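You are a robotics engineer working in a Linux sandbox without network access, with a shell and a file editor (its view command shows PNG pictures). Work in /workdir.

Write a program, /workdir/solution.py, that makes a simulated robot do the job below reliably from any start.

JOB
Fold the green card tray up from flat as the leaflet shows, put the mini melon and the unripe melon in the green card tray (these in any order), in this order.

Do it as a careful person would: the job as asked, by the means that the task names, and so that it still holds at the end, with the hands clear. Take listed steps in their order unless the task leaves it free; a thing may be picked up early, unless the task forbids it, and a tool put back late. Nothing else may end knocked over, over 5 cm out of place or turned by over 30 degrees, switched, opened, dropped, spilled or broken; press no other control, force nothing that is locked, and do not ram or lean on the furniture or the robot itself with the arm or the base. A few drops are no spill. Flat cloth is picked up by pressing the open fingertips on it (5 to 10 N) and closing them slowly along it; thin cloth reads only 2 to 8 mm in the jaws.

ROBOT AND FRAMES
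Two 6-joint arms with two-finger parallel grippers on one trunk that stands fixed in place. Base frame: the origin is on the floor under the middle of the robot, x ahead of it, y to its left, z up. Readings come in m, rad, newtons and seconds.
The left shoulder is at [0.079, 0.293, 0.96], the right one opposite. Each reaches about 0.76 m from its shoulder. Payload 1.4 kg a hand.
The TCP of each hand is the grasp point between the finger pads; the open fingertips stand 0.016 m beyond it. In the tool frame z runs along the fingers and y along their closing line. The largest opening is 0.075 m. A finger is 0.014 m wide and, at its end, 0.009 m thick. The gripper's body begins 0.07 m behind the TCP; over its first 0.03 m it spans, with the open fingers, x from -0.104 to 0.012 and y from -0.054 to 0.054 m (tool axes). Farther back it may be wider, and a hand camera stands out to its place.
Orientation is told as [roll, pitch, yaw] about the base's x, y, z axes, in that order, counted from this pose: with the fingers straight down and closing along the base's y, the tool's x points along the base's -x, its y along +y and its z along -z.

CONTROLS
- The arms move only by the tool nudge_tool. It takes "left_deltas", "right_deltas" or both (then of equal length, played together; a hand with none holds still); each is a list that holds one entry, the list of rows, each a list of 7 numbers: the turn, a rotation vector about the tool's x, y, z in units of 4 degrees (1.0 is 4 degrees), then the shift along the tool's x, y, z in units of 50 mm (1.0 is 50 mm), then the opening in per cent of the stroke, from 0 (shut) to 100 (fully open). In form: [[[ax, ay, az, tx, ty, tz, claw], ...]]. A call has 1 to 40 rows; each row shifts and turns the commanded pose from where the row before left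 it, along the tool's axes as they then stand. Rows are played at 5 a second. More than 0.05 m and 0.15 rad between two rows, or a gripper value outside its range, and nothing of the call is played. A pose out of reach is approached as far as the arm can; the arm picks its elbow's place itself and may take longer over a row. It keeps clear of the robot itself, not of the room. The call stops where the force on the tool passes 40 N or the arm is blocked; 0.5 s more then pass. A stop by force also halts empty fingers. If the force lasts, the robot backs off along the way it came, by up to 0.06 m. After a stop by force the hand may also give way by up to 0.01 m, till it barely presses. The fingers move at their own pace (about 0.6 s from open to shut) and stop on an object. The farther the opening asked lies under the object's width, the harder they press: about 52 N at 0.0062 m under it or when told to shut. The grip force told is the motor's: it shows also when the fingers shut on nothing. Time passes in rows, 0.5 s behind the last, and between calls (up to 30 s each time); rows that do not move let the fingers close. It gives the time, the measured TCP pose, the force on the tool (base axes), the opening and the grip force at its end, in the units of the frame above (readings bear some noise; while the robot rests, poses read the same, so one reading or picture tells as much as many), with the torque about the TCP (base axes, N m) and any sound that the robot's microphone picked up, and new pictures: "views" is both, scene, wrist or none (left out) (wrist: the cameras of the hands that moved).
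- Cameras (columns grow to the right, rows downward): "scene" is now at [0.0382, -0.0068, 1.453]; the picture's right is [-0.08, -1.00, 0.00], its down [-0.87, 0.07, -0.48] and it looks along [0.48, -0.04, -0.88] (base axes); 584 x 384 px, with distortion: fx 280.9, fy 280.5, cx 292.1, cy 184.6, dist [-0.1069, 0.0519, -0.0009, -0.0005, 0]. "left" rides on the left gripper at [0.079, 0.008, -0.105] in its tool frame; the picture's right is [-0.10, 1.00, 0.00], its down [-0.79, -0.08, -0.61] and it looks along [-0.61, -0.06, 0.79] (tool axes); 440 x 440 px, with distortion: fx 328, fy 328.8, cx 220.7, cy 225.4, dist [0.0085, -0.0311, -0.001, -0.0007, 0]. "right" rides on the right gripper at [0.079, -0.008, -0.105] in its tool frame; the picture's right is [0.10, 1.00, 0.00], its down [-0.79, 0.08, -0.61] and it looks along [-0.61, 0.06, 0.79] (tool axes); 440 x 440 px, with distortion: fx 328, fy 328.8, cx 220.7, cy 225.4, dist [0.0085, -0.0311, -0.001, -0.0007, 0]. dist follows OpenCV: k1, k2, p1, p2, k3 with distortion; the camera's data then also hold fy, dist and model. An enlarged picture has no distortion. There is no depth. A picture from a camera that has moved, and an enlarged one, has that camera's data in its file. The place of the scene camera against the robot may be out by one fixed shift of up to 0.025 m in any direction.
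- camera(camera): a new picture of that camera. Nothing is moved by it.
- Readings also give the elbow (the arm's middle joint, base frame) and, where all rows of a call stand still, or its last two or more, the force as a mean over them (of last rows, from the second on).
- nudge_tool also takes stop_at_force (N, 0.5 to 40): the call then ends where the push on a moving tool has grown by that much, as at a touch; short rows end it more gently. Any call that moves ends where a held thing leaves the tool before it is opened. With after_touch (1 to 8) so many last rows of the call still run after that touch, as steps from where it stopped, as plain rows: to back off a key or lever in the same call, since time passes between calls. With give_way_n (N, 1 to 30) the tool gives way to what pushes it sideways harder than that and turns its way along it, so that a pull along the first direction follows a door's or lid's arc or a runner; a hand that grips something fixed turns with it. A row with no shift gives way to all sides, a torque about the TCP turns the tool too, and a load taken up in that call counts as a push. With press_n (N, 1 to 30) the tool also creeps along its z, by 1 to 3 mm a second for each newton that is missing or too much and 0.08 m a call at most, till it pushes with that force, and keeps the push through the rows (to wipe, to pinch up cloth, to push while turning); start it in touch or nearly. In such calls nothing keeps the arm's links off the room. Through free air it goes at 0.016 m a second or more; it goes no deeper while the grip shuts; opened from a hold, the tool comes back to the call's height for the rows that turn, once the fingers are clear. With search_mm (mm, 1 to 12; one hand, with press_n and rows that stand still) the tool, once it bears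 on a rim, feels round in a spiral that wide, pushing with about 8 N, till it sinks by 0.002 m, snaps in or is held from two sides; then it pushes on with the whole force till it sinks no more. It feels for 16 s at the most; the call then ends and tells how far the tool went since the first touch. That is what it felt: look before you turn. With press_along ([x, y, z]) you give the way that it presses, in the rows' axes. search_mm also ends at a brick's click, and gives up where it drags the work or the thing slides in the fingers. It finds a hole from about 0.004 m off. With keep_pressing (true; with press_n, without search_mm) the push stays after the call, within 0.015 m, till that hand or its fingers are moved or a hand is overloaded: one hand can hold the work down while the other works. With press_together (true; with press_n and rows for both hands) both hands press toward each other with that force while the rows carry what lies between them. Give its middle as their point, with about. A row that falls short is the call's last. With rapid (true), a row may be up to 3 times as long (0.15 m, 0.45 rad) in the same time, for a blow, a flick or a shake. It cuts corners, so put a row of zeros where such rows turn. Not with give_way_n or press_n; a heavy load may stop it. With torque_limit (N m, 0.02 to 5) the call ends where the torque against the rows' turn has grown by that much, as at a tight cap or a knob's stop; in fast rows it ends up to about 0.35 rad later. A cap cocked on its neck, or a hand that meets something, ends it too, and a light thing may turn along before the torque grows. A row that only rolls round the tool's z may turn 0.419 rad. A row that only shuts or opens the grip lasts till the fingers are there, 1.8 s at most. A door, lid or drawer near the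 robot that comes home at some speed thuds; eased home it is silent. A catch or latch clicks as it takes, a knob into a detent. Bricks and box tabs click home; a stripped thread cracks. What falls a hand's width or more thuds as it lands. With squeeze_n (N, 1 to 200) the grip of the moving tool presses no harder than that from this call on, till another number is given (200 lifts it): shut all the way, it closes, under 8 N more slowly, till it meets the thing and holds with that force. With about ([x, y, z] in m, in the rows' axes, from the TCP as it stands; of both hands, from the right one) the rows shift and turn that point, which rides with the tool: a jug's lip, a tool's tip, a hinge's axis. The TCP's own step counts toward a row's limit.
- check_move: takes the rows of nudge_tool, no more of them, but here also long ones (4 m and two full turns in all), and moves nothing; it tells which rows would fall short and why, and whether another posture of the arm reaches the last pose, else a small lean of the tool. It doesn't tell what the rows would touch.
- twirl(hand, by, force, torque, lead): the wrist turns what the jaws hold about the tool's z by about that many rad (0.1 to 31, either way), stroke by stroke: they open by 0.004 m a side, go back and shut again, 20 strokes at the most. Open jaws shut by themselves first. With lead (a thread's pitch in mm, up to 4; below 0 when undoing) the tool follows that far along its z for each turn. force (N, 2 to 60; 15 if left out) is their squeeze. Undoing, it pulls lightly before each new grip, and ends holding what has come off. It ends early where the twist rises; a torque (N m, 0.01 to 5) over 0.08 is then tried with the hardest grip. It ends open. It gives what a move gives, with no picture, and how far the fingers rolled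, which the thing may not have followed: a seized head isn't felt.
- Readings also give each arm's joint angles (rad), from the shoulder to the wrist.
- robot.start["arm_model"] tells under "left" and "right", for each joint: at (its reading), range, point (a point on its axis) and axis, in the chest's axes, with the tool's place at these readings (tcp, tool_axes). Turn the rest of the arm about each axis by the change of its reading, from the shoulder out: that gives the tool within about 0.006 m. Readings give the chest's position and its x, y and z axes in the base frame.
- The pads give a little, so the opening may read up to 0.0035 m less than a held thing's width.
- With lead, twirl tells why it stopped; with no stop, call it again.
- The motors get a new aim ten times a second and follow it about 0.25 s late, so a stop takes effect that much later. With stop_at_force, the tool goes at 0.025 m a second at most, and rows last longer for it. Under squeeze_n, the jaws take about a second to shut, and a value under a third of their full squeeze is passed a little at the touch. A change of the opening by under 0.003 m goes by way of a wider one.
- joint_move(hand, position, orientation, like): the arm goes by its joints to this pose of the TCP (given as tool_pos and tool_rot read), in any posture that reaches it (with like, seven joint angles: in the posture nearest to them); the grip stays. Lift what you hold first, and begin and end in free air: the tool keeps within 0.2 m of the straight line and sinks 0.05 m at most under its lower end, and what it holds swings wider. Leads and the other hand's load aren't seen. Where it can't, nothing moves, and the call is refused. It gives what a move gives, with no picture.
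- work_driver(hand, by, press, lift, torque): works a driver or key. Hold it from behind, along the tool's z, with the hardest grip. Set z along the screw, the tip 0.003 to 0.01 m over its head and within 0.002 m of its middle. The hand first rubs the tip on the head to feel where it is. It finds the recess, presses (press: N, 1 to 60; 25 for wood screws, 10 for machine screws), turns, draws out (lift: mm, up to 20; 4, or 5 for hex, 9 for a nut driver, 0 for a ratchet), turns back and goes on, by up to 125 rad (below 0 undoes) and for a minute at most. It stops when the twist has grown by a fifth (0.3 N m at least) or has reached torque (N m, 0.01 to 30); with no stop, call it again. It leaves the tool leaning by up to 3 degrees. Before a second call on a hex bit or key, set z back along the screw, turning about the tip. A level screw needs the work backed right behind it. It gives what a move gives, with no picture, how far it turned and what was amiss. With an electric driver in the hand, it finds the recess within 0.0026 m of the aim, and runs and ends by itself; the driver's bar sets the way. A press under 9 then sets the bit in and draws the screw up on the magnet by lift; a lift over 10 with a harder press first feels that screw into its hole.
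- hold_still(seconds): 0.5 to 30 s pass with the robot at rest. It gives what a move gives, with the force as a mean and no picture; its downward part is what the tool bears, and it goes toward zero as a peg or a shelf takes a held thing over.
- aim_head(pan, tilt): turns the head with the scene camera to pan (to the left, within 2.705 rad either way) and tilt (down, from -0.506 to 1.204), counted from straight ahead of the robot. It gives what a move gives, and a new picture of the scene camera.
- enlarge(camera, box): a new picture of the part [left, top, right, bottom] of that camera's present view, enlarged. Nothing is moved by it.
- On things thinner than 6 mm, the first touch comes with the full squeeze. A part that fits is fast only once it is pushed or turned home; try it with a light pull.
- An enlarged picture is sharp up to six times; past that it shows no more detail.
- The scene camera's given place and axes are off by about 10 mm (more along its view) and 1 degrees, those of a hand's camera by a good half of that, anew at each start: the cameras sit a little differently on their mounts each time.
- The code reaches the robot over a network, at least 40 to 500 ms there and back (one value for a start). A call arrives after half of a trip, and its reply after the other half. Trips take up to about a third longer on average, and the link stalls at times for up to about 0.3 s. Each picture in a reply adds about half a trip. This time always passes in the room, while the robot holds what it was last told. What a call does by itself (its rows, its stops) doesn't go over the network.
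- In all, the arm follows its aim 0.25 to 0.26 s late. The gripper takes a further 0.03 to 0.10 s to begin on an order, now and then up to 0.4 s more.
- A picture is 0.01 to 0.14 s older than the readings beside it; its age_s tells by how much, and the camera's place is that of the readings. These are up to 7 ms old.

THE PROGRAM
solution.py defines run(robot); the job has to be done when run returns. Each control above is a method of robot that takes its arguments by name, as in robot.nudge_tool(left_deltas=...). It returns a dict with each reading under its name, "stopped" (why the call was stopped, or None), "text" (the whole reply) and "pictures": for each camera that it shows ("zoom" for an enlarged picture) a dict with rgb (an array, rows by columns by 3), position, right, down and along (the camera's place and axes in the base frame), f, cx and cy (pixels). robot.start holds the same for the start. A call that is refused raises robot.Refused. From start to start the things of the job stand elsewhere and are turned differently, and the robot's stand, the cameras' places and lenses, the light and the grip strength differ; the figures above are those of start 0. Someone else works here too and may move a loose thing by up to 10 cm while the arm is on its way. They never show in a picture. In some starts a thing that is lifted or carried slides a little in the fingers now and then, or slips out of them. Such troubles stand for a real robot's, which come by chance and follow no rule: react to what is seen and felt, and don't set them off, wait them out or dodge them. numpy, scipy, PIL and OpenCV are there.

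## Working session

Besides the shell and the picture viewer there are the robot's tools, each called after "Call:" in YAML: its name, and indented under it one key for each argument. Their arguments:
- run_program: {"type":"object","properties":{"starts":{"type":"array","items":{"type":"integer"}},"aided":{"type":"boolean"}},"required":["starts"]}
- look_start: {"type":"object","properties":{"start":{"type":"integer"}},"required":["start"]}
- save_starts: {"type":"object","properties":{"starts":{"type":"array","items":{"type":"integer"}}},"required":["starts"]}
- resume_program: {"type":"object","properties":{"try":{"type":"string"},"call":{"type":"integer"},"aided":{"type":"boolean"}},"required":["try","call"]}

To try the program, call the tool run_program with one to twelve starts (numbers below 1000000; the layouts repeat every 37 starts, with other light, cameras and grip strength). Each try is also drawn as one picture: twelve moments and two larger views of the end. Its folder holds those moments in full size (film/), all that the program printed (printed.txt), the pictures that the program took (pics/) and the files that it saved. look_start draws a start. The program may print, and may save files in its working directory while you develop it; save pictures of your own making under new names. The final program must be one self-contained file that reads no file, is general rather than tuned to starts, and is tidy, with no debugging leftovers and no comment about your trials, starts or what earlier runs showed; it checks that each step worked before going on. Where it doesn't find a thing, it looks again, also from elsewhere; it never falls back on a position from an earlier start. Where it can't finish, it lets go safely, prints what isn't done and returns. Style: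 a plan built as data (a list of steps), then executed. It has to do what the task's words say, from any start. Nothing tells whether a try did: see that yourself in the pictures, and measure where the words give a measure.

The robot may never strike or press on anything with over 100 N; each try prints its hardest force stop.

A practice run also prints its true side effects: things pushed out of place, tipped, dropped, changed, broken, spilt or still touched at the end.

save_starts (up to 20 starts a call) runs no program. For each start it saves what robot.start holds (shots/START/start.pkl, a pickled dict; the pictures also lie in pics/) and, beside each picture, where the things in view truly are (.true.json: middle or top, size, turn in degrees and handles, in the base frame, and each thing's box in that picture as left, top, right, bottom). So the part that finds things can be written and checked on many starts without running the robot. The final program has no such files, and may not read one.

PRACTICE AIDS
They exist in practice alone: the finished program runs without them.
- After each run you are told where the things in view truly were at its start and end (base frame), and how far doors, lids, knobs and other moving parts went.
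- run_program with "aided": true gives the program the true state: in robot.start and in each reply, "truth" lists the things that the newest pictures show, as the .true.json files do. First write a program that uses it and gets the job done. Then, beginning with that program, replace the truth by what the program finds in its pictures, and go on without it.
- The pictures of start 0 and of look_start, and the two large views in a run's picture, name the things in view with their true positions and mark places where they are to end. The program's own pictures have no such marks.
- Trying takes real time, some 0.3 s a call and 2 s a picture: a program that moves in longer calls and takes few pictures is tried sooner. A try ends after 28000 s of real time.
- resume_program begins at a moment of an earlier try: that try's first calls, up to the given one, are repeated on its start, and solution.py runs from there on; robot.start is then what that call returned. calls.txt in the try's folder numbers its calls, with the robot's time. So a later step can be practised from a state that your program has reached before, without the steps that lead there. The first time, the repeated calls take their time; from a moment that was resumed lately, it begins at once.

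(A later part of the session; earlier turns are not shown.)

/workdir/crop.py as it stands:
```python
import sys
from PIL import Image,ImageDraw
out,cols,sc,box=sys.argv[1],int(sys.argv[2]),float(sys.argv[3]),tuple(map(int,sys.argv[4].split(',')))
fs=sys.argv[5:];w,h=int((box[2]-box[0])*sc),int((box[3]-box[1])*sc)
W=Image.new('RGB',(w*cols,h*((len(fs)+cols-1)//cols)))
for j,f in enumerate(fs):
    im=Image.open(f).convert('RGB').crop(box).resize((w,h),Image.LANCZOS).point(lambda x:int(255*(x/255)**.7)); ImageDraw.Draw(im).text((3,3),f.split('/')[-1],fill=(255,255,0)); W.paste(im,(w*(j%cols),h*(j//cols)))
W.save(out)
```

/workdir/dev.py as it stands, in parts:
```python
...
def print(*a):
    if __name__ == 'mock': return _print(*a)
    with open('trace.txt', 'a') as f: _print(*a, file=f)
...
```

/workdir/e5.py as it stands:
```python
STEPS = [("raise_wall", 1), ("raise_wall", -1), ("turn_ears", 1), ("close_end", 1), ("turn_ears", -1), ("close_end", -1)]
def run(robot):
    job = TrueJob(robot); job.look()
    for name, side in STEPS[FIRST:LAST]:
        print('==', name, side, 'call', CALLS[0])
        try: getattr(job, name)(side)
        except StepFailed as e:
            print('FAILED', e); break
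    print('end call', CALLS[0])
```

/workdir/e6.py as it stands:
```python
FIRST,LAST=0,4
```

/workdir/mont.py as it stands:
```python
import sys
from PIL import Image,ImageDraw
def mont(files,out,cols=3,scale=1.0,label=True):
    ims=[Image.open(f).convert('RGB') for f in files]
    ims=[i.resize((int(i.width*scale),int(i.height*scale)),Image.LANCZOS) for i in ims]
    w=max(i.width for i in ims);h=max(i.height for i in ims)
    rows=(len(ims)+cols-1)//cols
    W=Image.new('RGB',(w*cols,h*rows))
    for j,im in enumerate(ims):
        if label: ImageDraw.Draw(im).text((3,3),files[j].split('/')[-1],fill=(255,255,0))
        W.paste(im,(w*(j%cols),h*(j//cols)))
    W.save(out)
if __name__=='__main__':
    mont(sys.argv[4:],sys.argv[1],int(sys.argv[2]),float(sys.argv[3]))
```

```bash
cd /workdir; ls runs/039_start58/pics/*.png | tail -8 | tr '\n' ' '; python3 mont.py v/a.png 3 1 $(ls runs/039_start58/pics/*right.png | tail -4 | head -1) $(ls runs/039_start58/pics/*right.png | tail -2); python3 crop.py v/b.png 2 3 260,140,440,300 $(ls runs/039_start58/pics/*scene.png | tail -2)
python3 - <<'EOF'
import pickle
L=pickle.load(open('/workdir/runs/039_start58/log.pkl','rb'))
for i in range(78,102):
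    c,k,r,t=L[i]
    if c=='camera': print(i,k['camera'],{t['name'][16:]:t['now'] for t in r['truth'] if 'now' in t and 'right' in t['name'] and 'ear' not in t['name']})
EOF
```

```text
runs/039_start58/pics/099_scene.png runs/039_start58/pics/106_right.png runs/039_start58/pics/110_scene.png runs/039_start58/pics/113_right.png runs/039_start58/pics/117_scene.png runs/039_start58/pics/120_right.png runs/039_start58/pics/123_right.png runs/039_start58/pics/125_scene.png 79 scene {'right inner wall': -0.7, 'right wall top': -1.1, 'right outer wall': 5.7}
85 right {'right inner wall': 12.7, 'right wall top': 59.0, 'right outer wall': 68.2}
88 scene {'right inner wall': 1.0, 'right wall top': 32.5, 'right outer wall': 36.2}
91 right {'right inner wall': 6.0, 'right wall top': 51.3, 'right outer wall': 77.6}
94 scene {'right inner wall': 1.3, 'right wall top': 32.8, 'right outer wall': 42.4}
97 right {'right wall top': 3.6, 'right inner wall': 105.1, 'right outer wall': 90.3}
99 right {'right wall top': 6.8, 'right inner wall': 114.2, 'right outer wall': 90.0}
101 scene {'right inner wall': 73.9, 'right wall top': 24.2, 'right outer wall': 62.9}
```

View /workdir/v/a.png

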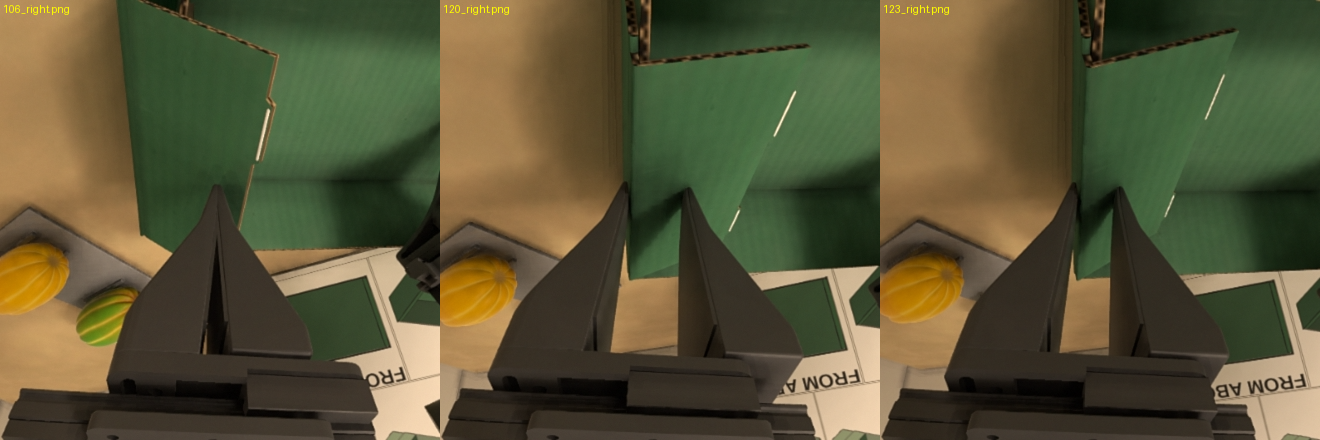

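View /workdir/v/b.png

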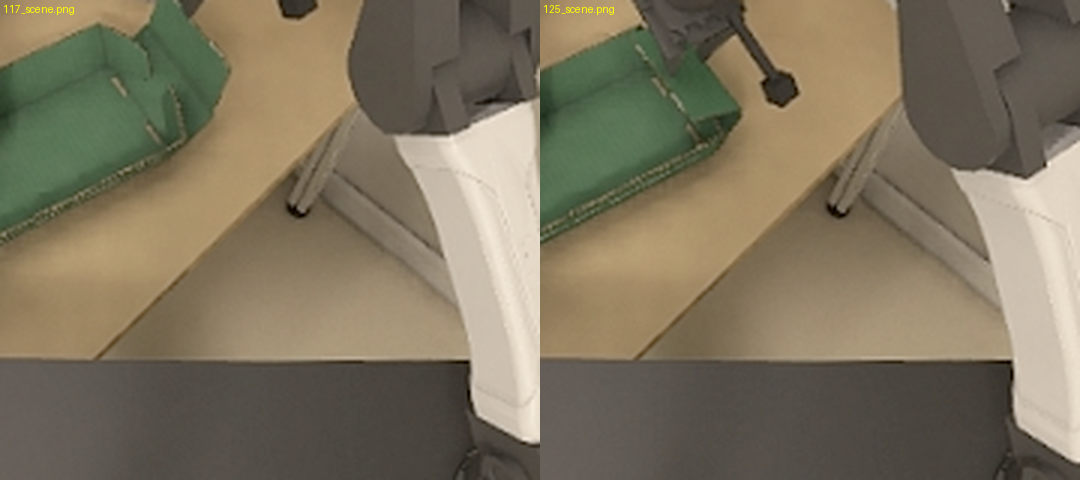

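```bash
cd /workdir; wc -l src/*.py dev.py e5.py e6.py mock.py; cat src/a_arm.py
```

```text
  209 src/a_arm.py
   70 src/b_tray.py
   93 src/c_rig.py
  263 src/d_plan.py
  196 src/f_steps.py
   62 dev.py
    9 e5.py
    1 e6.py
   43 mock.py
  946 total
"""Folds a roll-end card tray up from its flat blank and puts two melons into it."""
from dataclasses import dataclass, field
from itertools import product

import cv2
import numpy as np
from scipy.spatial.transform import Rotation

# ------------------------------------------------------------------ geometry
# Vectors lie along an array's last axis, so most functions here take one item or many.

UP = np.array([0.0, 0.0, 1.0])
TOOL_DOWN = np.diag([-1.0, 1.0, -1.0])
TABLE = 0.740


class StepFailed(Exception):
    """A step could not be carried out."""


def each(values):
    """Numbers, made ready to scale as many vectors."""
    return np.asarray(values)[..., None]


def dot(a, b):
    return (a * b).sum(-1)


def length(v):
    return np.linalg.norm(v, axis=-1)


def unit(v):
    return v / each(length(v))


def turn(vector):
    """Rotation matrix of a rotation vector."""
    return cv2.Rodrigues(np.asarray(vector, float))[0]


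def turn_vector(matrix):
    return Rotation.from_matrix(matrix).as_rotvec()


def heading(angle):
    return np.stack([np.cos(angle), np.sin(angle), np.zeros_like(angle)], -1)


def axes(z, x):
    """Tool axes with the fingers along z and the camera's side as near to x as can be."""
    z = unit(z)
    x = unit(x - z * each(dot(x, z)))
    return np.stack([x, np.cross(z, x), z], -1)


# ------------------------------------------------------------------ the arms

ARMS = ("left", "right")
OTHER = {"left": "right", "right": "left"}
MIRROR = {"left": -1, "right": 1}
ARM_BASE = {"left": np.array([0.06, 0.3, 0.96]), "right": np.array([0.06, -0.3, 0.96])}
SHOULDER, UPPER_ARM, FOREARM, WRIST, ELBOW_BEND = 0.02, 0.264, 0.2523, 0.0741, 0.24
WRIST_TO_TCP = np.array([0.0441, 0.0, 0.1662])
JOINT_LOW = np.array([-2.583, -1.536, ELBOW_BEND + 0.1, -1.536, 0.035, -2.01])
JOINT_HIGH = np.array([3.019, 2.059, 3.054, 1.536, 3.107, 2.01])
JOINT_STIFFNESS = np.array([200.0, 200.0, 200.0, 20.0, 20.0, 20.0])
FINGERTIP = np.array([0.0, 0.0, 0.016])
FINGER_WIDTH, FINGER_THICKNESS, FULL_OPENING = 0.014, 0.009, 0.075


@dataclass
class Pose:
    """Place and axes of a hand's TCP, and the opening of its jaws."""
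    p: np.ndarray
    R: np.ndarray
    opening: float = 0.0

    def shifted(self, by):
        return Pose(self.p + by, self.R, self.opening)

    def opened(self, opening):
        return Pose(self.p, self.R, opening)

    @property
    def tip(self):
        return self.p + self.R @ FINGERTIP


def joints_for(arm, pose):
    """The six joint angles that give a pose; not numbers where it is too far."""
    wrist = pose.p - pose.R @ WRIST_TO_TCP - ARM_BASE[arm]
    swing = np.arctan2(wrist[..., 1], wrist[..., 0])
    out, z = heading(swing), pose.R[..., 2]
    yaw = np.arcsin(np.clip(dot(z, heading(swing + np.pi / 2)), -1, 1))
    pitch = np.arctan2(dot(z, out), z[..., 2]) % (2 * np.pi)
    ahead = dot(wrist, out) - SHOULDER - WRIST * np.sin(pitch)
    above = wrist[..., 2] - WRIST * np.cos(pitch)
    cosine = (ahead ** 2 + above ** 2 - UPPER_ARM ** 2 - FOREARM ** 2) / (2 * UPPER_ARM * FOREARM)
    elbow = np.arccos(np.where(np.abs(cosine) <= 1, cosine, np.nan))
    shoulder = np.arctan2(ahead, above) - np.arctan2(FOREARM * np.sin(elbow), UPPER_ARM + FOREARM * cosine)
    unrolled = out * each(np.cos(pitch)) - UP * each(np.sin(pitch))
    roll = np.arctan2(-dot(unrolled, pose.R[..., 1]), dot(unrolled, pose.R[..., 0]))
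    m = MIRROR[arm]
    return np.stack([m * swing, shoulder, elbow + ELBOW_BEND, pitch - shoulder - elbow - ELBOW_BEND,
                     np.pi / 2 - m * yaw, m * roll], -1)


def joint_room(q):
    """How far the nearest joint is from the end of its range."""
    return np.nan_to_num(np.minimum(q - JOINT_LOW, JOINT_HIGH - q).min(-1), nan=-1.0)


def chain(arm, q, opening=0.0):
    """The pose at these joint angles, with a point on each joint's axis and the axes."""
    m, q = MIRROR[arm], np.moveaxis(q, -1, 0)
    out, side = heading(m * q[0]), heading(m * q[0] + np.pi / 2)

    def link(angle):
        return out * each(np.sin(angle)) + UP * each(np.cos(angle))

    pitch, yaw, roll = q[1] + q[2] + q[3], each(m * (np.pi / 2 - q[4])), each(m * q[5])
    shoulder = ARM_BASE[arm] + SHOULDER * out
    elbow = shoulder + UPPER_ARM * link(q[1])
    wrist = elbow + FOREARM * link(q[1] + q[2] - ELBOW_BEND)
    centre = wrist + WRIST * link(pitch)
    unrolled, z = link(pitch + np.pi / 2), link(pitch) * np.cos(yaw) + side * np.sin(yaw)
    R = axes(z, unrolled * np.cos(roll) + np.cross(z, unrolled) * np.sin(roll))
    return (Pose(centre + R @ WRIST_TO_TCP, R, opening),
            np.stack([shoulder - SHOULDER * out, shoulder, elbow, wrist, centre, centre]),
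            np.stack([m * np.cross(out, side), side, side, side, m * unrolled, m * z]))


def pushing_joints(arm, pose, force):
    """The aim under which the soft joints hold this pose and push with the fingertips."""
    q = joints_for(arm, pose)
    _, points, directions = chain(arm, q)
    return q + np.moveaxis(dot(directions, np.cross(pose.tip - points, force)), 0, -1) / JOINT_STIFFNESS


def pushing(arm, pose, force):
    q = pushing_joints(arm, pose, force)
    return pose if np.isnan(q).any() else chain(arm, q, pose.opening)[0]


def raised(arm, pose, height):
    """Joint angles on the way straight up from a pose till the fingertips are this high, as far as the arm gets."""
    way = []
    for rise in np.arange(0.03, height - pose.tip[2] + 0.03, 0.03):
        q = joints_for(arm, pose.shifted(UP * rise))
        if joint_room(q) < 0.02:
            break
        way.append(q)
    return way


def joint_way(corners):
    """Joint angles in small steps along straight lines between the corners."""
    way = [corners[0]]
    for a, b in zip(corners, corners[1:]):
        count = int(np.ceil(np.abs((b - a) / [0.08, 0.08, 0.1, 0.12, 0.12, 0.13]).max()))
        way += [a + (b - a) * (k + 1) / count for k in range(count)]
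    return np.array(way)


def ball_row(start, end, radius, count):
    centres = np.linspace(start, end, count, axis=-2)
    return np.concatenate([centres, np.full_like(centres[..., :1], radius)], -1)


FINGER_BALLS = np.vstack([ball_row((0, 0.0045, 0.010), (0, 0.0045, -0.012), 0.007, 3),
                          ball_row((-0.008, 0.0085, -0.025), (-0.008, 0.0135, -0.06), 0.014, 3),
                          ball_row((-0.02, 0.0075, -0.018), (-0.09, 0.0135, -0.06), 0.012, 5)])
HAND_BALLS = np.vstack([FINGER_BALLS, FINGER_BALLS * [1, -1, 1, 1],
                        *(ball_row((-0.089, y, -0.085), (-0.003, y, -0.085), 0.017, 5) for y in (-0.039, 0, 0.039)),
                        ball_row((0.02, 0, -0.1), (0.06, 0, -0.105), 0.008, 4), [[0.083, 0, -0.11, 0.02]],
                        ball_row((-0.044, 0, -0.11), (-0.044, 0, -0.166), 0.036, 3)])
FINGERS_END, HAND_END = 2 * len(FINGER_BALLS), len(HAND_BALLS)
BALL_SIDES = np.sign(HAND_BALLS[:, 1]) * (np.arange(HAND_END) < FINGERS_END)


def arm_balls(arm, q, opening):
    """Balls (x, y, z, radius) that fill the arm: first the fingers, then the hand's body and the links."""
    pose, (_, shoulder, elbow, wrist, centre, _), directions = chain(arm, q)
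    local = HAND_BALLS[:, :3] + each(each(opening) * BALL_SIDES) * [0, 0.5, 0]
    hand = pose.p[..., None, :] + local @ np.swapaxes(pose.R, -1, -2)
    along = unit(wrist - elbow)
    knee = elbow + 0.06 * (along * np.sin(ELBOW_BEND) + np.cross(along, directions[1]) * np.cos(ELBOW_BEND))
    return np.concatenate([np.concatenate([hand, np.ones_like(hand[..., :1]) * HAND_BALLS[:, 3:]], -1),
                           ball_row(centre, centre - 0.045 * MIRROR[arm] * directions[4], 0.036, 2),
                           ball_row(centre, wrist, 0.04, 3), ball_row(wrist, knee, 0.036, 8),
                           ball_row(knee, elbow, 0.045, 2), ball_row(elbow, shoulder, 0.04, 7)], -2)


def gap_between(a, b):
    """The least gap between two sets of balls."""
    a, b = a.reshape(-1, 4), b.reshape(-1, 4)
    square = each(dot(a[:, :3], a[:, :3])) + dot(b[:, :3], b[:, :3]) - 2 * a[:, :3] @ b[:, :3].T
    return (np.sqrt(np.maximum(square, 0)) - a[:, 3:] - b[:, 3]).min()


def touching(point, R, lead=np.zeros(3), opening=0.0):
    """The pose whose fingertips reach down to a point's height and, along lead, just up to the point."""
    half = np.array([FINGER_WIDTH / 2, opening / 2 + FINGER_THICKNESS])
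    below, ahead = (each(np.abs(way @ R[..., :2]) @ half) for way in (UP, lead))
    return Pose(point - R @ FINGERTIP + UP * below - lead * ahead, R, opening)
```

```bash
cd /workdir; cat src/b_tray.py src/c_rig.py
```

```text
# ------------------------------------------------------------------ the tray
# Tray axes: u along its length, v across, h up. A side is -1 or +1 along u (an end) or v (a long wall).

CARD = 0.003
SIDES = (-1, 1)
HALF_LENGTH, HALF_WIDTH, EAR_HINGE = 0.1233, 0.069, 0.120
WALL, OUTER, STRIP, INNER = 0.0634, 0.063, 0.0068, 0.0595
EAR_OUTLINE = np.array([(0, 0.0025), (0.062, 0.0025), (0.062, 0.050), (0.038, 0.062), (0, 0.062)])
KEPT_SHARE = 0.6  # of the angle to which a crease is held for a while
CREASES = ([("wall", s) for s in SIDES] + [("ear", e, s) for e in SIDES for s in SIDES]
           + [(name, e) for name in ("outer", "inner") for e in SIDES])


def rectangle(depth, half_width):
    return np.array([(0, -half_width), (depth, -half_width), (depth, half_width), (0, half_width)])


@dataclass
class Tray:
    """Place of the tray and the angle of each crease; "inner" is the sum of an end wall's two top creases."""
    x: float
    y: float
    yaw: float
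    angles: dict = field(default_factory=lambda: dict.fromkeys(CREASES, 0.0))

    def way(self, u, v, h=0.0):
        c, s = np.cos(self.yaw), np.sin(self.yaw)
        return np.array([c * u - s * v, s * u + c * v, h])

    def at(self, u, v, h=0.0):
        return self.way(u, v, h) + [self.x, self.y, TABLE]

    def local(self, point):
        d = point - self.at(0, 0)
        return np.array([d @ self.way(1, 0), d @ self.way(0, 1), d[2]])

    def folded(self, changes):
        return Tray(self.x, self.y, self.yaw, {**self.angles, **changes})

    def panels(self):
        """For each panel: a point on its hinge, the way away from the hinge, the way along it, and its outline."""
        found = {"floor": (self.at(-HALF_LENGTH, 0, CARD / 2), self.way(1, 0), self.way(0, 1),
                           rectangle(2 * HALF_LENGTH, HALF_WIDTH))}
        for s in SIDES:
            angle = self.angles["wall", s]
            rising, inward = self.way(0, s * np.cos(angle), np.sin(angle)), self.way(0, -s * np.sin(angle), np.cos(angle))
            hinge = self.at(0, s * HALF_WIDTH, CARD / 2)
            found["wall", s] = hinge, rising, self.way(1, 0), rectangle(WALL, EAR_HINGE)
            for e in SIDES:
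                angle = self.angles["ear", e, s]
                found["ear", e, s] = (hinge + self.way(e * EAR_HINGE, 0),
                                      self.way(e, 0) * np.cos(angle) + inward * np.sin(angle), rising, EAR_OUTLINE)
        for e in SIDES:
            hinge, angle = self.at(e * HALF_LENGTH, 0, CARD / 2), self.angles["outer", e]
            for name, depth, half in (("outer", OUTER, 0.0705), ("strip", STRIP, 0.0645), ("inner", INNER, 0.0645)):
                rising = self.way(e * np.cos(angle), 0, np.sin(angle))
                found[name, e] = hinge, rising, self.way(0, 1), rectangle(depth, half)
                hinge, angle = hinge + depth * rising, angle + self.angles["inner", e] / 2
        return found

    def room_for(self, balls, ignoring=()):
        """Each ball's gap to the nearest panel that is not ignored."""
        gaps = []
        for name, (hinge, rising, along, outline) in self.panels().items():
            if name not in ignoring:
                local = (balls[..., :3] - hinge) @ np.column_stack([rising, along, np.cross(rising, along)])
                gaps.append(length(local - np.clip(local, [*outline.min(0), 0], [*outline.max(0), 0])))
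        return np.min(gaps, 0) - balls[..., 3] - CARD / 2


# ------------------------------------------------------------------ the robot

ROW_SHIFT, ROW_TURN, ROWS_A_CALL = 0.045, 0.135, 40


def numbers(values):
    return [float(value) for value in values]


class Rig:
    """The robot, its newest readings, and the pose that each hand was last told."""

    def __init__(self, robot):
        self.robot, self.reply, self.heard = robot, robot.start, ""
        self.told = {arm: self.pose(arm) for arm in ARMS}
        self.unsure = set(ARMS)

    def pose(self, arm):
        R = Rotation.from_euler("xyz", self.reply[arm + "_tool_rot"]).as_matrix() @ TOOL_DOWN
        return Pose(np.array(self.reply[arm + "_tool_pos"]), R, self.reply[arm + "_gripper_width"])

    def joints(self, arm):
        return np.delete(self.reply[arm + "_joint angles"], 2)

    def balls(self, arm):
        return arm_balls(arm, self.joints(arm), self.pose(arm).opening)

    def call(self, control, **arguments):
        self.reply = {**self.reply, "stopped": None, **getattr(self.robot, control)(**arguments)}
        self.heard += self.reply["text"]
        return self.reply

    def play(self, arm, goals, step=ROW_SHIFT, **options):
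        """Takes a hand through the poses in straight lines, and tells whether it was stopped."""
        poses = [self.told[arm]]
        for goal in goals:
            start = poses[-1]
            shift, spin = goal.p - start.p, turn_vector(start.R.T @ goal.R)
            count = int(np.ceil(max(np.linalg.norm(shift) / step, np.linalg.norm(spin) / ROW_TURN, 1)))
            poses += [Pose(start.p + t * shift, start.R @ turn(t * spin), start.opening + t * (goal.opening - start.opening))
                      for t in np.arange(1, count + 1) / count]
        rows = [numbers([*turn_vector(a.R.T @ b.R) / np.radians(4), *a.R.T @ (b.p - a.p) / 0.05,
                         np.clip(100 * b.opening / FULL_OPENING, 0, 100)]) for a, b in zip(poses, poses[1:])]
        for first in range(0, len(rows), ROWS_A_CALL):
            if self.call("nudge_tool", **{arm + "_deltas": [rows[first:first + ROWS_A_CALL]]}, **options)["stopped"]:
                self.told[arm] = self.pose(arm).opened(poses[min(first + ROWS_A_CALL, len(rows))].opening)
                self.unsure.add(arm)
                return True
        self.told[arm] = poses[-1]
        return False

    def move(self, arm, goals, step=ROW_SHIFT, **options):
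        """The same, for a way on which nothing should stop the hand."""
        if self.play(arm, goals, step, **options):
            raise StepFailed(f"the {arm} hand was stopped: {self.reply['stopped']}")

    def astray(self, arm):
        """Whether a hand in free air is off its aim, as after rows that the robot left out."""
        pose, told = self.pose(arm), self.told[arm]
        return length(pose.p - told.p) > 0.008 or length(turn_vector(pose.R.T @ told.R)) > 0.05

    def resettle(self, arm):
        """After a stop or a press the robot's own aim for the hand is not known; this sets it anew, in free air."""
        if arm in self.unsure or self.astray(arm):
            pose = self.pose(arm).opened(self.told[arm].opening)
            self.call("joint_move", hand=arm, position=numbers(pose.p), like=self.reply[arm + "_joint angles"],
                      orientation=numbers(Rotation.from_matrix(pose.R @ TOOL_DOWN).as_euler("xyz")))
            self.told[arm] = pose
            self.unsure.discard(arm)

    def touch_down(self, arm, pose):
        """Lowers a hand toward a pose and on, till it no longer follows; gives the height at which it touched.

        The force reading is too rough for a light touch, the position reading is not.
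        """
        self.move(arm, [pose.shifted(UP * 0.004)], step=0.01)
        for depth in (0.004, 0.009, 0.014, 0.019):
            told, height = self.told[arm].p[2], self.pose(arm).p[2]
            self.move(arm, [pose.shifted(-UP * depth)], step=0.005)
            if height - self.pose(arm).p[2] < 0.6 * (told - self.told[arm].p[2]):
                return self.pose(arm).p[2] + 0.25 * (self.pose(arm).p[2] - self.told[arm].p[2] - 0.0015)
        raise StepFailed(f"the {arm} hand did not find the surface under it")

    def bear_down(self, arm, force):
        """A hand that touches presses straight down, and keeps on pressing till it is moved."""
        self.play(arm, [self.told[arm]] * 8, press_n=force, keep_pressing=True, press_along=numbers(-self.told[arm].R[2]))
        self.told[arm] = self.pose(arm).opened(self.told[arm].opening)
        self.unsure.add(arm)

    def wait(self, seconds):
        self.call("hold_still", seconds=seconds)
```

```bash
cd /workdir; cat src/d_plan.py
```

```text
# ------------------------------------------------------------------ strokes, and postures for them

ARM_GAP = 0.04  # by the balls; any nearer and the robot holds its arms apart
SHOULDER_PLATE = np.array([[-0.2, -0.45, 0.84], [0.165, 0.45, 0.895]])
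LEADING_ROLLS = [(90, 0), (120, 0.1), (150, 0.1), (180, 0), (210, 0.1), (240, 0.1), (270, 0)]


@dataclass
class Waypoint:
    """Where the fingertips meet the card, the way they lead, their push on it and their opening."""
    point: np.ndarray
    lead: np.ndarray = field(default_factory=lambda: np.zeros(3))
    force: np.ndarray = field(default_factory=lambda: np.zeros(3))
    opening: float = 0.0

    def pose(self, R):
        return touching(self.point, R, self.lead, self.opening)


@dataclass
class Stroke:
    """One push on a panel, and the ways to set the hand for it, each a list of (choice, cost).

    Shifts move the whole path; leans tilt the top of the hand outward and sideways; rolls turn its camera
    side from outward, in degrees. The hand keeps clear of the trays, but for the panels that it touches.
    """
    path: list
    outward: np.ndarray
    shifts: list
    back_leans: list
    side_leans: list
    rolls: list
    trays: list
    touches: tuple = ()

    def options(self):
        choices = list(product(self.shifts, self.back_leans, self.side_leans, self.rolls))
        shift, back, side, roll = (np.array([choice[k][0] for choice in choices]) for k in range(4))
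        along, roll = np.cross(UP, self.outward), each(np.radians(roll))
        return (axes(-UP - each(back) * self.outward - each(side) * along, self.outward * np.cos(roll) + along * np.sin(roll)),
                shift, np.array([sum(cost for _, cost in choice) for choice in choices], float))


@dataclass
class Posture:
    """A stroke's path with the tool's axes chosen."""
    R: np.ndarray
    path: list

    def pose(self, index):
        return self.path[index].pose(self.R)


def both_ways(*choices):
    return sorted({(s * value, cost) for value, cost in choices for s in SIDES})


def along_hinge(outward, *choices):
    return [(np.cross(UP, outward) * place, cost) for place, cost in both_ways(*choices)]


def hold_down(tray, spots, toward, trays):
    """The holding hand presses on the floor, best pointing a little toward the other hand's push."""
    return Stroke([Waypoint(tray.at(0, 0, CARD))], -toward, [(tray.way(u, v), 0) for u, v in spots],
                  [(0.22, 0), (0.1, 0.5), (-0.05, 1.2)], both_ways((0, 0), (0.15, 0.3)),
                  [(roll, 0) for roll in range(0, 360, 30)], trays)


def edge_lift(tray, crease):
    """The first lift of a flat panel. The fingertips press level on its cut edge, about as hard as would
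    buckle it, so that little friction is needed to carry the edge up."""
    kind, side = crease
    if kind == "wall":
        outward, hinge, reach, presses, top = tray.way(0, side), tray.at(0, side * HALF_WIDTH), WALL, [12, 12.5, 12, 9], 50
        shifts, touches = along_hinge(outward, (0, 0), (0.04, 0), (0.08, 0)), (crease,)
    else:
        outward, hinge, reach, presses, top = tray.way(side, 0), tray.at(side * HALF_LENGTH, 0), OUTER + STRIP + INNER, [9, 5, 4, 4], 40
        shifts, touches = along_hinge(outward, (0, 0)), (("inner", side), ("outer", side))
    path = [Waypoint(hinge + reach * outward * np.cos(a) + UP * (reach * np.sin(a) - np.interp(a, [0.3, 1.0], [0, 0.008])), -outward,
                     UP * np.interp(a, [0, 0.15], [0, 1.5]) - outward * np.interp(a, [0, 0.35, 0.6, 1.0], presses))
            for a in np.radians(np.linspace(0, top, 13))]
    return Stroke(path, outward, shifts, [(-0.1, 0), (-0.2, 0.8)], both_ways((0, 0), (0.13, 0.2), (0.26, 0.6)),
                  [(90, 0), (270, 0)], [tray], touches)


def wall_fold(tray, side):
    """A long wall is pushed up and on over, nearly onto the floor."""
    outward, hinge, first, path = tray.way(0, side), tray.at(0, side * HALF_WIDTH), tray.angles["wall", side], []
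    for a in np.linspace(first, np.radians(150), 22):
        if a < np.pi / 2:
            out, height = WALL * np.cos(a) + CARD / 2 * np.sin(a), max(0.0, WALL * np.sin(a) - 0.014)
        else:
            radius = WALL - 0.0155
            out, height = radius * np.cos(a) + CARD / 2 * np.sin(a), radius * np.sin(a) + CARD / 2 * (1 - np.cos(a))
        edgewise, across = np.interp(a, [0.6, 1.2], [7, 0]), np.interp(a - first, [0, 0.3], [0, 7])
        force = UP * (across * np.cos(a) - edgewise * np.sin(a)) - outward * (edgewise * np.cos(a) + across * np.sin(a))
        path.append(Waypoint(hinge + outward * out + UP * height, -outward, force))
    return Stroke(path, outward, along_hinge(outward, (0, 0), (0.035, 0), (0.07, 0), (0.1, 0.2)),
                  [(0.08, 0), (-0.05, 0.4), (-0.18, 1.2)], both_ways((0, 0), (0.2, 0.1), (0.4, 0.5)), LEADING_ROLLS,
                  [tray, tray.folded({("wall", side): np.pi / 2})], (("wall", side), ("ear", -1, side), ("ear", 1, side)))


def ear_turn(tray, end, side):
    """The fingertips go round an ear's hinge, just under its top edge, and bring the ear in past square."""
    crease, path = ("ear", end, side), []
    first = tray.angles[crease]
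    for a in np.linspace(first, np.radians(142), 16):
        hinge, away, rising, _ = tray.folded({crease: a}).panels()[crease]
        lead = unit(np.cross(UP, away) * -end * side)
        path.append(Waypoint(hinge + away * 0.040 + rising * 0.046 - lead * CARD / 2, lead,
                             lead * np.interp(a - first, [0, 0.4], [0, 3.5])))
    leans = both_ways((0, 0), (0.17, 0.2), (0.34, 0.8))
    rolls = [(roll, 0.8 * max(0.0, np.cos(np.radians(roll + 50 * end * side)) + 0.3)) for roll in range(0, 360, 30)]
    return Stroke(path, tray.way(end, 0), [(np.zeros(3), 0)], leans, leans, rolls, [tray], (crease, ("wall", side)))


def flap_raise(tray, end):
    """An end flap is pushed up by its free edge until the outer wall stands against the ears."""
    outward, hinge, path = tray.way(end, 0), tray.at(end * HALF_LENGTH, 0), []
    first = np.array([tray.angles["outer", end], tray.angles["inner", end]])
    last = np.array([np.radians(92), max(first[1], np.radians(35))])
    for t in np.linspace(0, 1, 20):
        outer, inner = first + t * (last - first)
        start, rising, _, _ = tray.folded({("outer", end): outer, ("inner", end): inner}).panels()["inner", end]
        edge = start + INNER * rising
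        out, height = (edge - hinge) @ outward, edge[2] - TABLE - 0.017
        if rising @ outward < 0:
            out -= 0.017 * (rising @ outward) / rising[2]
        path.append(Waypoint(hinge + outward * (out + CARD / 2) + UP * max(height, 0.0), -outward,
                             outward * -np.interp(t, [0, 0.15, 0.6], [2, 4.5, 2.5])))
    return Stroke(path, outward, [(np.zeros(3), 0)], [(0.08, 0), (-0.05, 0.4), (-0.18, 1.2)],
                  both_ways((0, 0), (0.2, 0.1), (0.4, 0.5)), LEADING_ROLLS,
                  [tray, tray.folded({("outer", end): last[0], ("inner", end): last[1]})],
                  (("outer", end), ("strip", end), ("inner", end)))


def flap_roll(tray, end):
    """With open jaws: one finger rolls the inner wall over the ears and down, the other backs the outer wall."""
    outward, hinge, path = tray.way(end, 0), tray.at(end * HALF_LENGTH, 0), []
    first = tray.angles["outer", end], tray.angles["inner", end]
    standing = np.radians(92), max(first[1], np.radians(35))
    for outer, inner in np.vstack([np.linspace(first, standing, 8, endpoint=False), np.linspace(standing, (np.pi / 2, np.pi), 24)]):
        start, rising, _, _ = tray.folded({("outer", end): outer, ("inner", end): inner}).panels()["inner", end]
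        slope = outer + inner
        face = outward * np.sin(slope) - UP * np.cos(slope)
        point = start + rising * INNER + face * CARD / 2 - (UP if slope < np.pi / 2 else rising) * 0.016
        if slope > np.pi:
            point = point - (rising + outward) * FINGER_THICKNESS
        closed = CARD / 2 - (point - hinge) @ outward - FINGER_THICKNESS
        path.append(Waypoint(point, -outward, -face * np.interp(slope, [sum(first), 2.0, 3.3, 3.8], [0, 3, 5, 0]),
                             np.interp(slope, np.radians([192, 215]), [FULL_OPENING, closed])))
    return Stroke(path, outward, [(np.zeros(3), 0)], [(0, 0), (-0.1, 0.6), (0.1, 0.6)], both_ways((0, 0), (0.17, 0.1), (0.34, 0.5)),
                  [(90, 0), (270, 0)], [tray.folded({("outer", end): np.pi / 2, ("inner", end): np.pi})],
                  (("outer", end), ("strip", end), ("inner", end), ("ear", end, -1), ("ear", end, 1)))


@dataclass
class Leaflet:
    """The leaflet, leaning back from the middle of its foot."""
    foot: np.ndarray
    back: np.ndarray

    def room_for(self, balls):
        d = balls[..., :3] - self.foot
        behind, beside, height = d @ self.back, np.abs(d @ np.cross(UP, self.back)) - 0.21, d[..., 2]
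        before = np.maximum.reduce([height * 0.588 - behind * 0.809, height - 0.265, behind - 0.2, -behind])
        return np.where(np.minimum(before, beside) > 0, np.hypot(before, beside), np.maximum(before, beside)) - balls[..., 3]


def room_in_scene(balls, obstacles):
    """The least gap of an arm to the table, the robot's shoulder plate and the things that stand about."""
    body, hand = balls[..., FINGERS_END:, :], balls[..., :HAND_END + 5, :]
    plate = length(hand[..., :3] - np.clip(hand[..., :3], *SHOULDER_PLATE)) - hand[..., 3] - 0.015
    gaps = [body[..., 2] - body[..., 3] - TABLE, plate, *(thing.room_for(balls) for thing in obstacles)]
    return np.min([gap.min(-1) for gap in gaps], 0)


class Postures:
    """All the ways in which an arm can do a stroke, the cheapest first; tight spots add to the cost."""

    def __init__(self, arm, stroke, obstacles):
        R, shift, cost = stroke.options()
        self.path = stroke.path
        self.keys = [self.path[i] for i in np.unique(np.linspace(0, len(self.path) - 1, 5).round().astype(int))]
        poses = [key.pose(R).shifted(shift) for key in self.keys]
        q = np.stack([joints_for(arm, pose) for pose in poses], 1)
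        aims = np.stack([pushing_joints(arm, pose, key.force) for pose, key in zip(poses, self.keys)], 1)
        above = np.stack([joints_for(arm, pose.shifted(UP * 0.05)) for pose in (poses[0], poses[-1])], 1)
        room = joint_room(np.hstack([q, aims, above])).min(1)
        R, shift, cost, q, aims, room = (values[room > 0.03] for values in (R, shift, cost, q, aims, room))
        openings = np.array([key.opening for key in self.keys])
        balls = arm_balls(arm, q, openings)
        clear = room_in_scene(balls, obstacles).min(1)
        card = np.min([tray.room_for(balls[..., :HAND_END, :], ("floor", *stroke.touches)) for tray in stroke.trays], (0, 2, 3))
        cost += 4 * np.maximum(0.25 - room, 0) + 50 * np.maximum(0.03 - clear, 0) + 100 * np.maximum(0.002 - card, 0)
        order = [i for i in np.argsort(cost) if clear[i] > 0.008 and card[i] > -0.004]
        self.R, self.shift, self.cost = R[order], shift[order], cost[order]
        self.balls = arm_balls(arm, aims[order], openings)
        centres, radii = self.balls[..., :3], self.balls[..., 3:]
        self.terms = np.concatenate([self.balls, each(dot(centres, centres)) - radii ** 2, radii ** 0], -1).astype(np.float32)

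    def __len__(self):
        return len(self.cost)

    def __getitem__(self, i):
        return Posture(self.R[i], [Waypoint(way.point + self.shift[i], way.lead, way.force, way.opening) for way in self.path])

    def nearer_than(self, gap, balls, chosen):
        """Which of the chosen postures come nearer than this to the balls; (distance^2 - radii^2) as one product."""
        centres, radii = balls[:, :3], balls[:, 3:] + gap
        terms = np.hstack([-2 * centres, -2 * radii, radii ** 0, each(dot(centres, centres)) - radii ** 2]).astype(np.float32)
        near = terms @ self.terms[chosen].reshape(-1, 6).T
        return near.min(0).reshape(-1, len(self.keys) * len(balls)).min(1) < 0

    def best_beside(self, spot, balls, gap=ARM_GAP, limit=np.inf):
        """(cost, index) of the best posture beside an arm that holds the tray at a spot; twisting it costs."""
        twist = np.max([np.abs(np.cross(key.point + self.shift - spot, key.force)[:, 2]) for key in self.keys], 0)
        cost = self.cost + 2 * twist ** 2
        chosen = np.flatnonzero(cost < limit)
        chosen = chosen[~self.nearer_than(gap, balls, chosen)]
        cost = cost[chosen] + 0.4 * self.nearer_than(gap + 0.014, balls, chosen)
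        return (cost.min(), chosen[cost.argmin()]) if len(chosen) else (np.inf, None)


def plan_hold(holding, strokes, obstacles):
    """The working arm, and the other arm's hold under which it does all the strokes best: (cost, arm, hold)."""
    best = np.inf, None, None
    for arm in ARMS:
        options = [Postures(arm, stroke, obstacles) for stroke in strokes]
        if all(options):
            holds = Postures(OTHER[arm], holding, obstacles)
            for i, cost in enumerate(holds.cost):
                cost += sum(postures.cost[0] for postures in options)
                for postures in options[::-1]:
                    if cost < best[0]:
                        cost -= postures.cost[0]
                        cost += postures.best_beside(holds.path[0].point + holds.shift[i], holds.balls[i, 0], limit=best[0] - cost)[0]
                if cost < best[0]:
                    best = cost, arm, holds[i]
    return best


def wall_work(tray, side):
    """The hold and the strokes that raise a long wall."""
    strokes = [edge_lift(tray, ("wall", side)), wall_fold(tray.folded({("wall", side): 0.4}), side)]
    spots = [(u, -v * side) for u in (-0.085, -0.045, 0.045, 0.085) for v in (0.0, 0.025)]
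    return hold_down(tray, spots, tray.way(0, side), strokes[1].trays), strokes


def ear_work(tray, end):
    turned = tray.folded({("ear", end, side): np.pi / 2 for side in SIDES})
    return (hold_down(tray, [(-end * u, 0) for u in (0, 0.04, 0.08)], tray.way(end, 0), [tray, turned]),
            [ear_turn(turned.folded({("ear", end, side): 0.0}), end, side) for side in SIDES])


def end_work(tray, end):
    def flap_at(outer, inner):
        return tray.folded({("outer", end): outer, ("inner", end): inner})

    return (hold_down(tray, [(-end * u, 0) for u in (0, 0.04, 0.08)], tray.way(end, 0), [flap_at(np.pi / 2, np.pi / 2)]),
            [edge_lift(flap_at(0, 0), ("outer", end)), flap_raise(flap_at(0.2, 0.2), end), flap_roll(flap_at(0.95, 0.35), end)])
```

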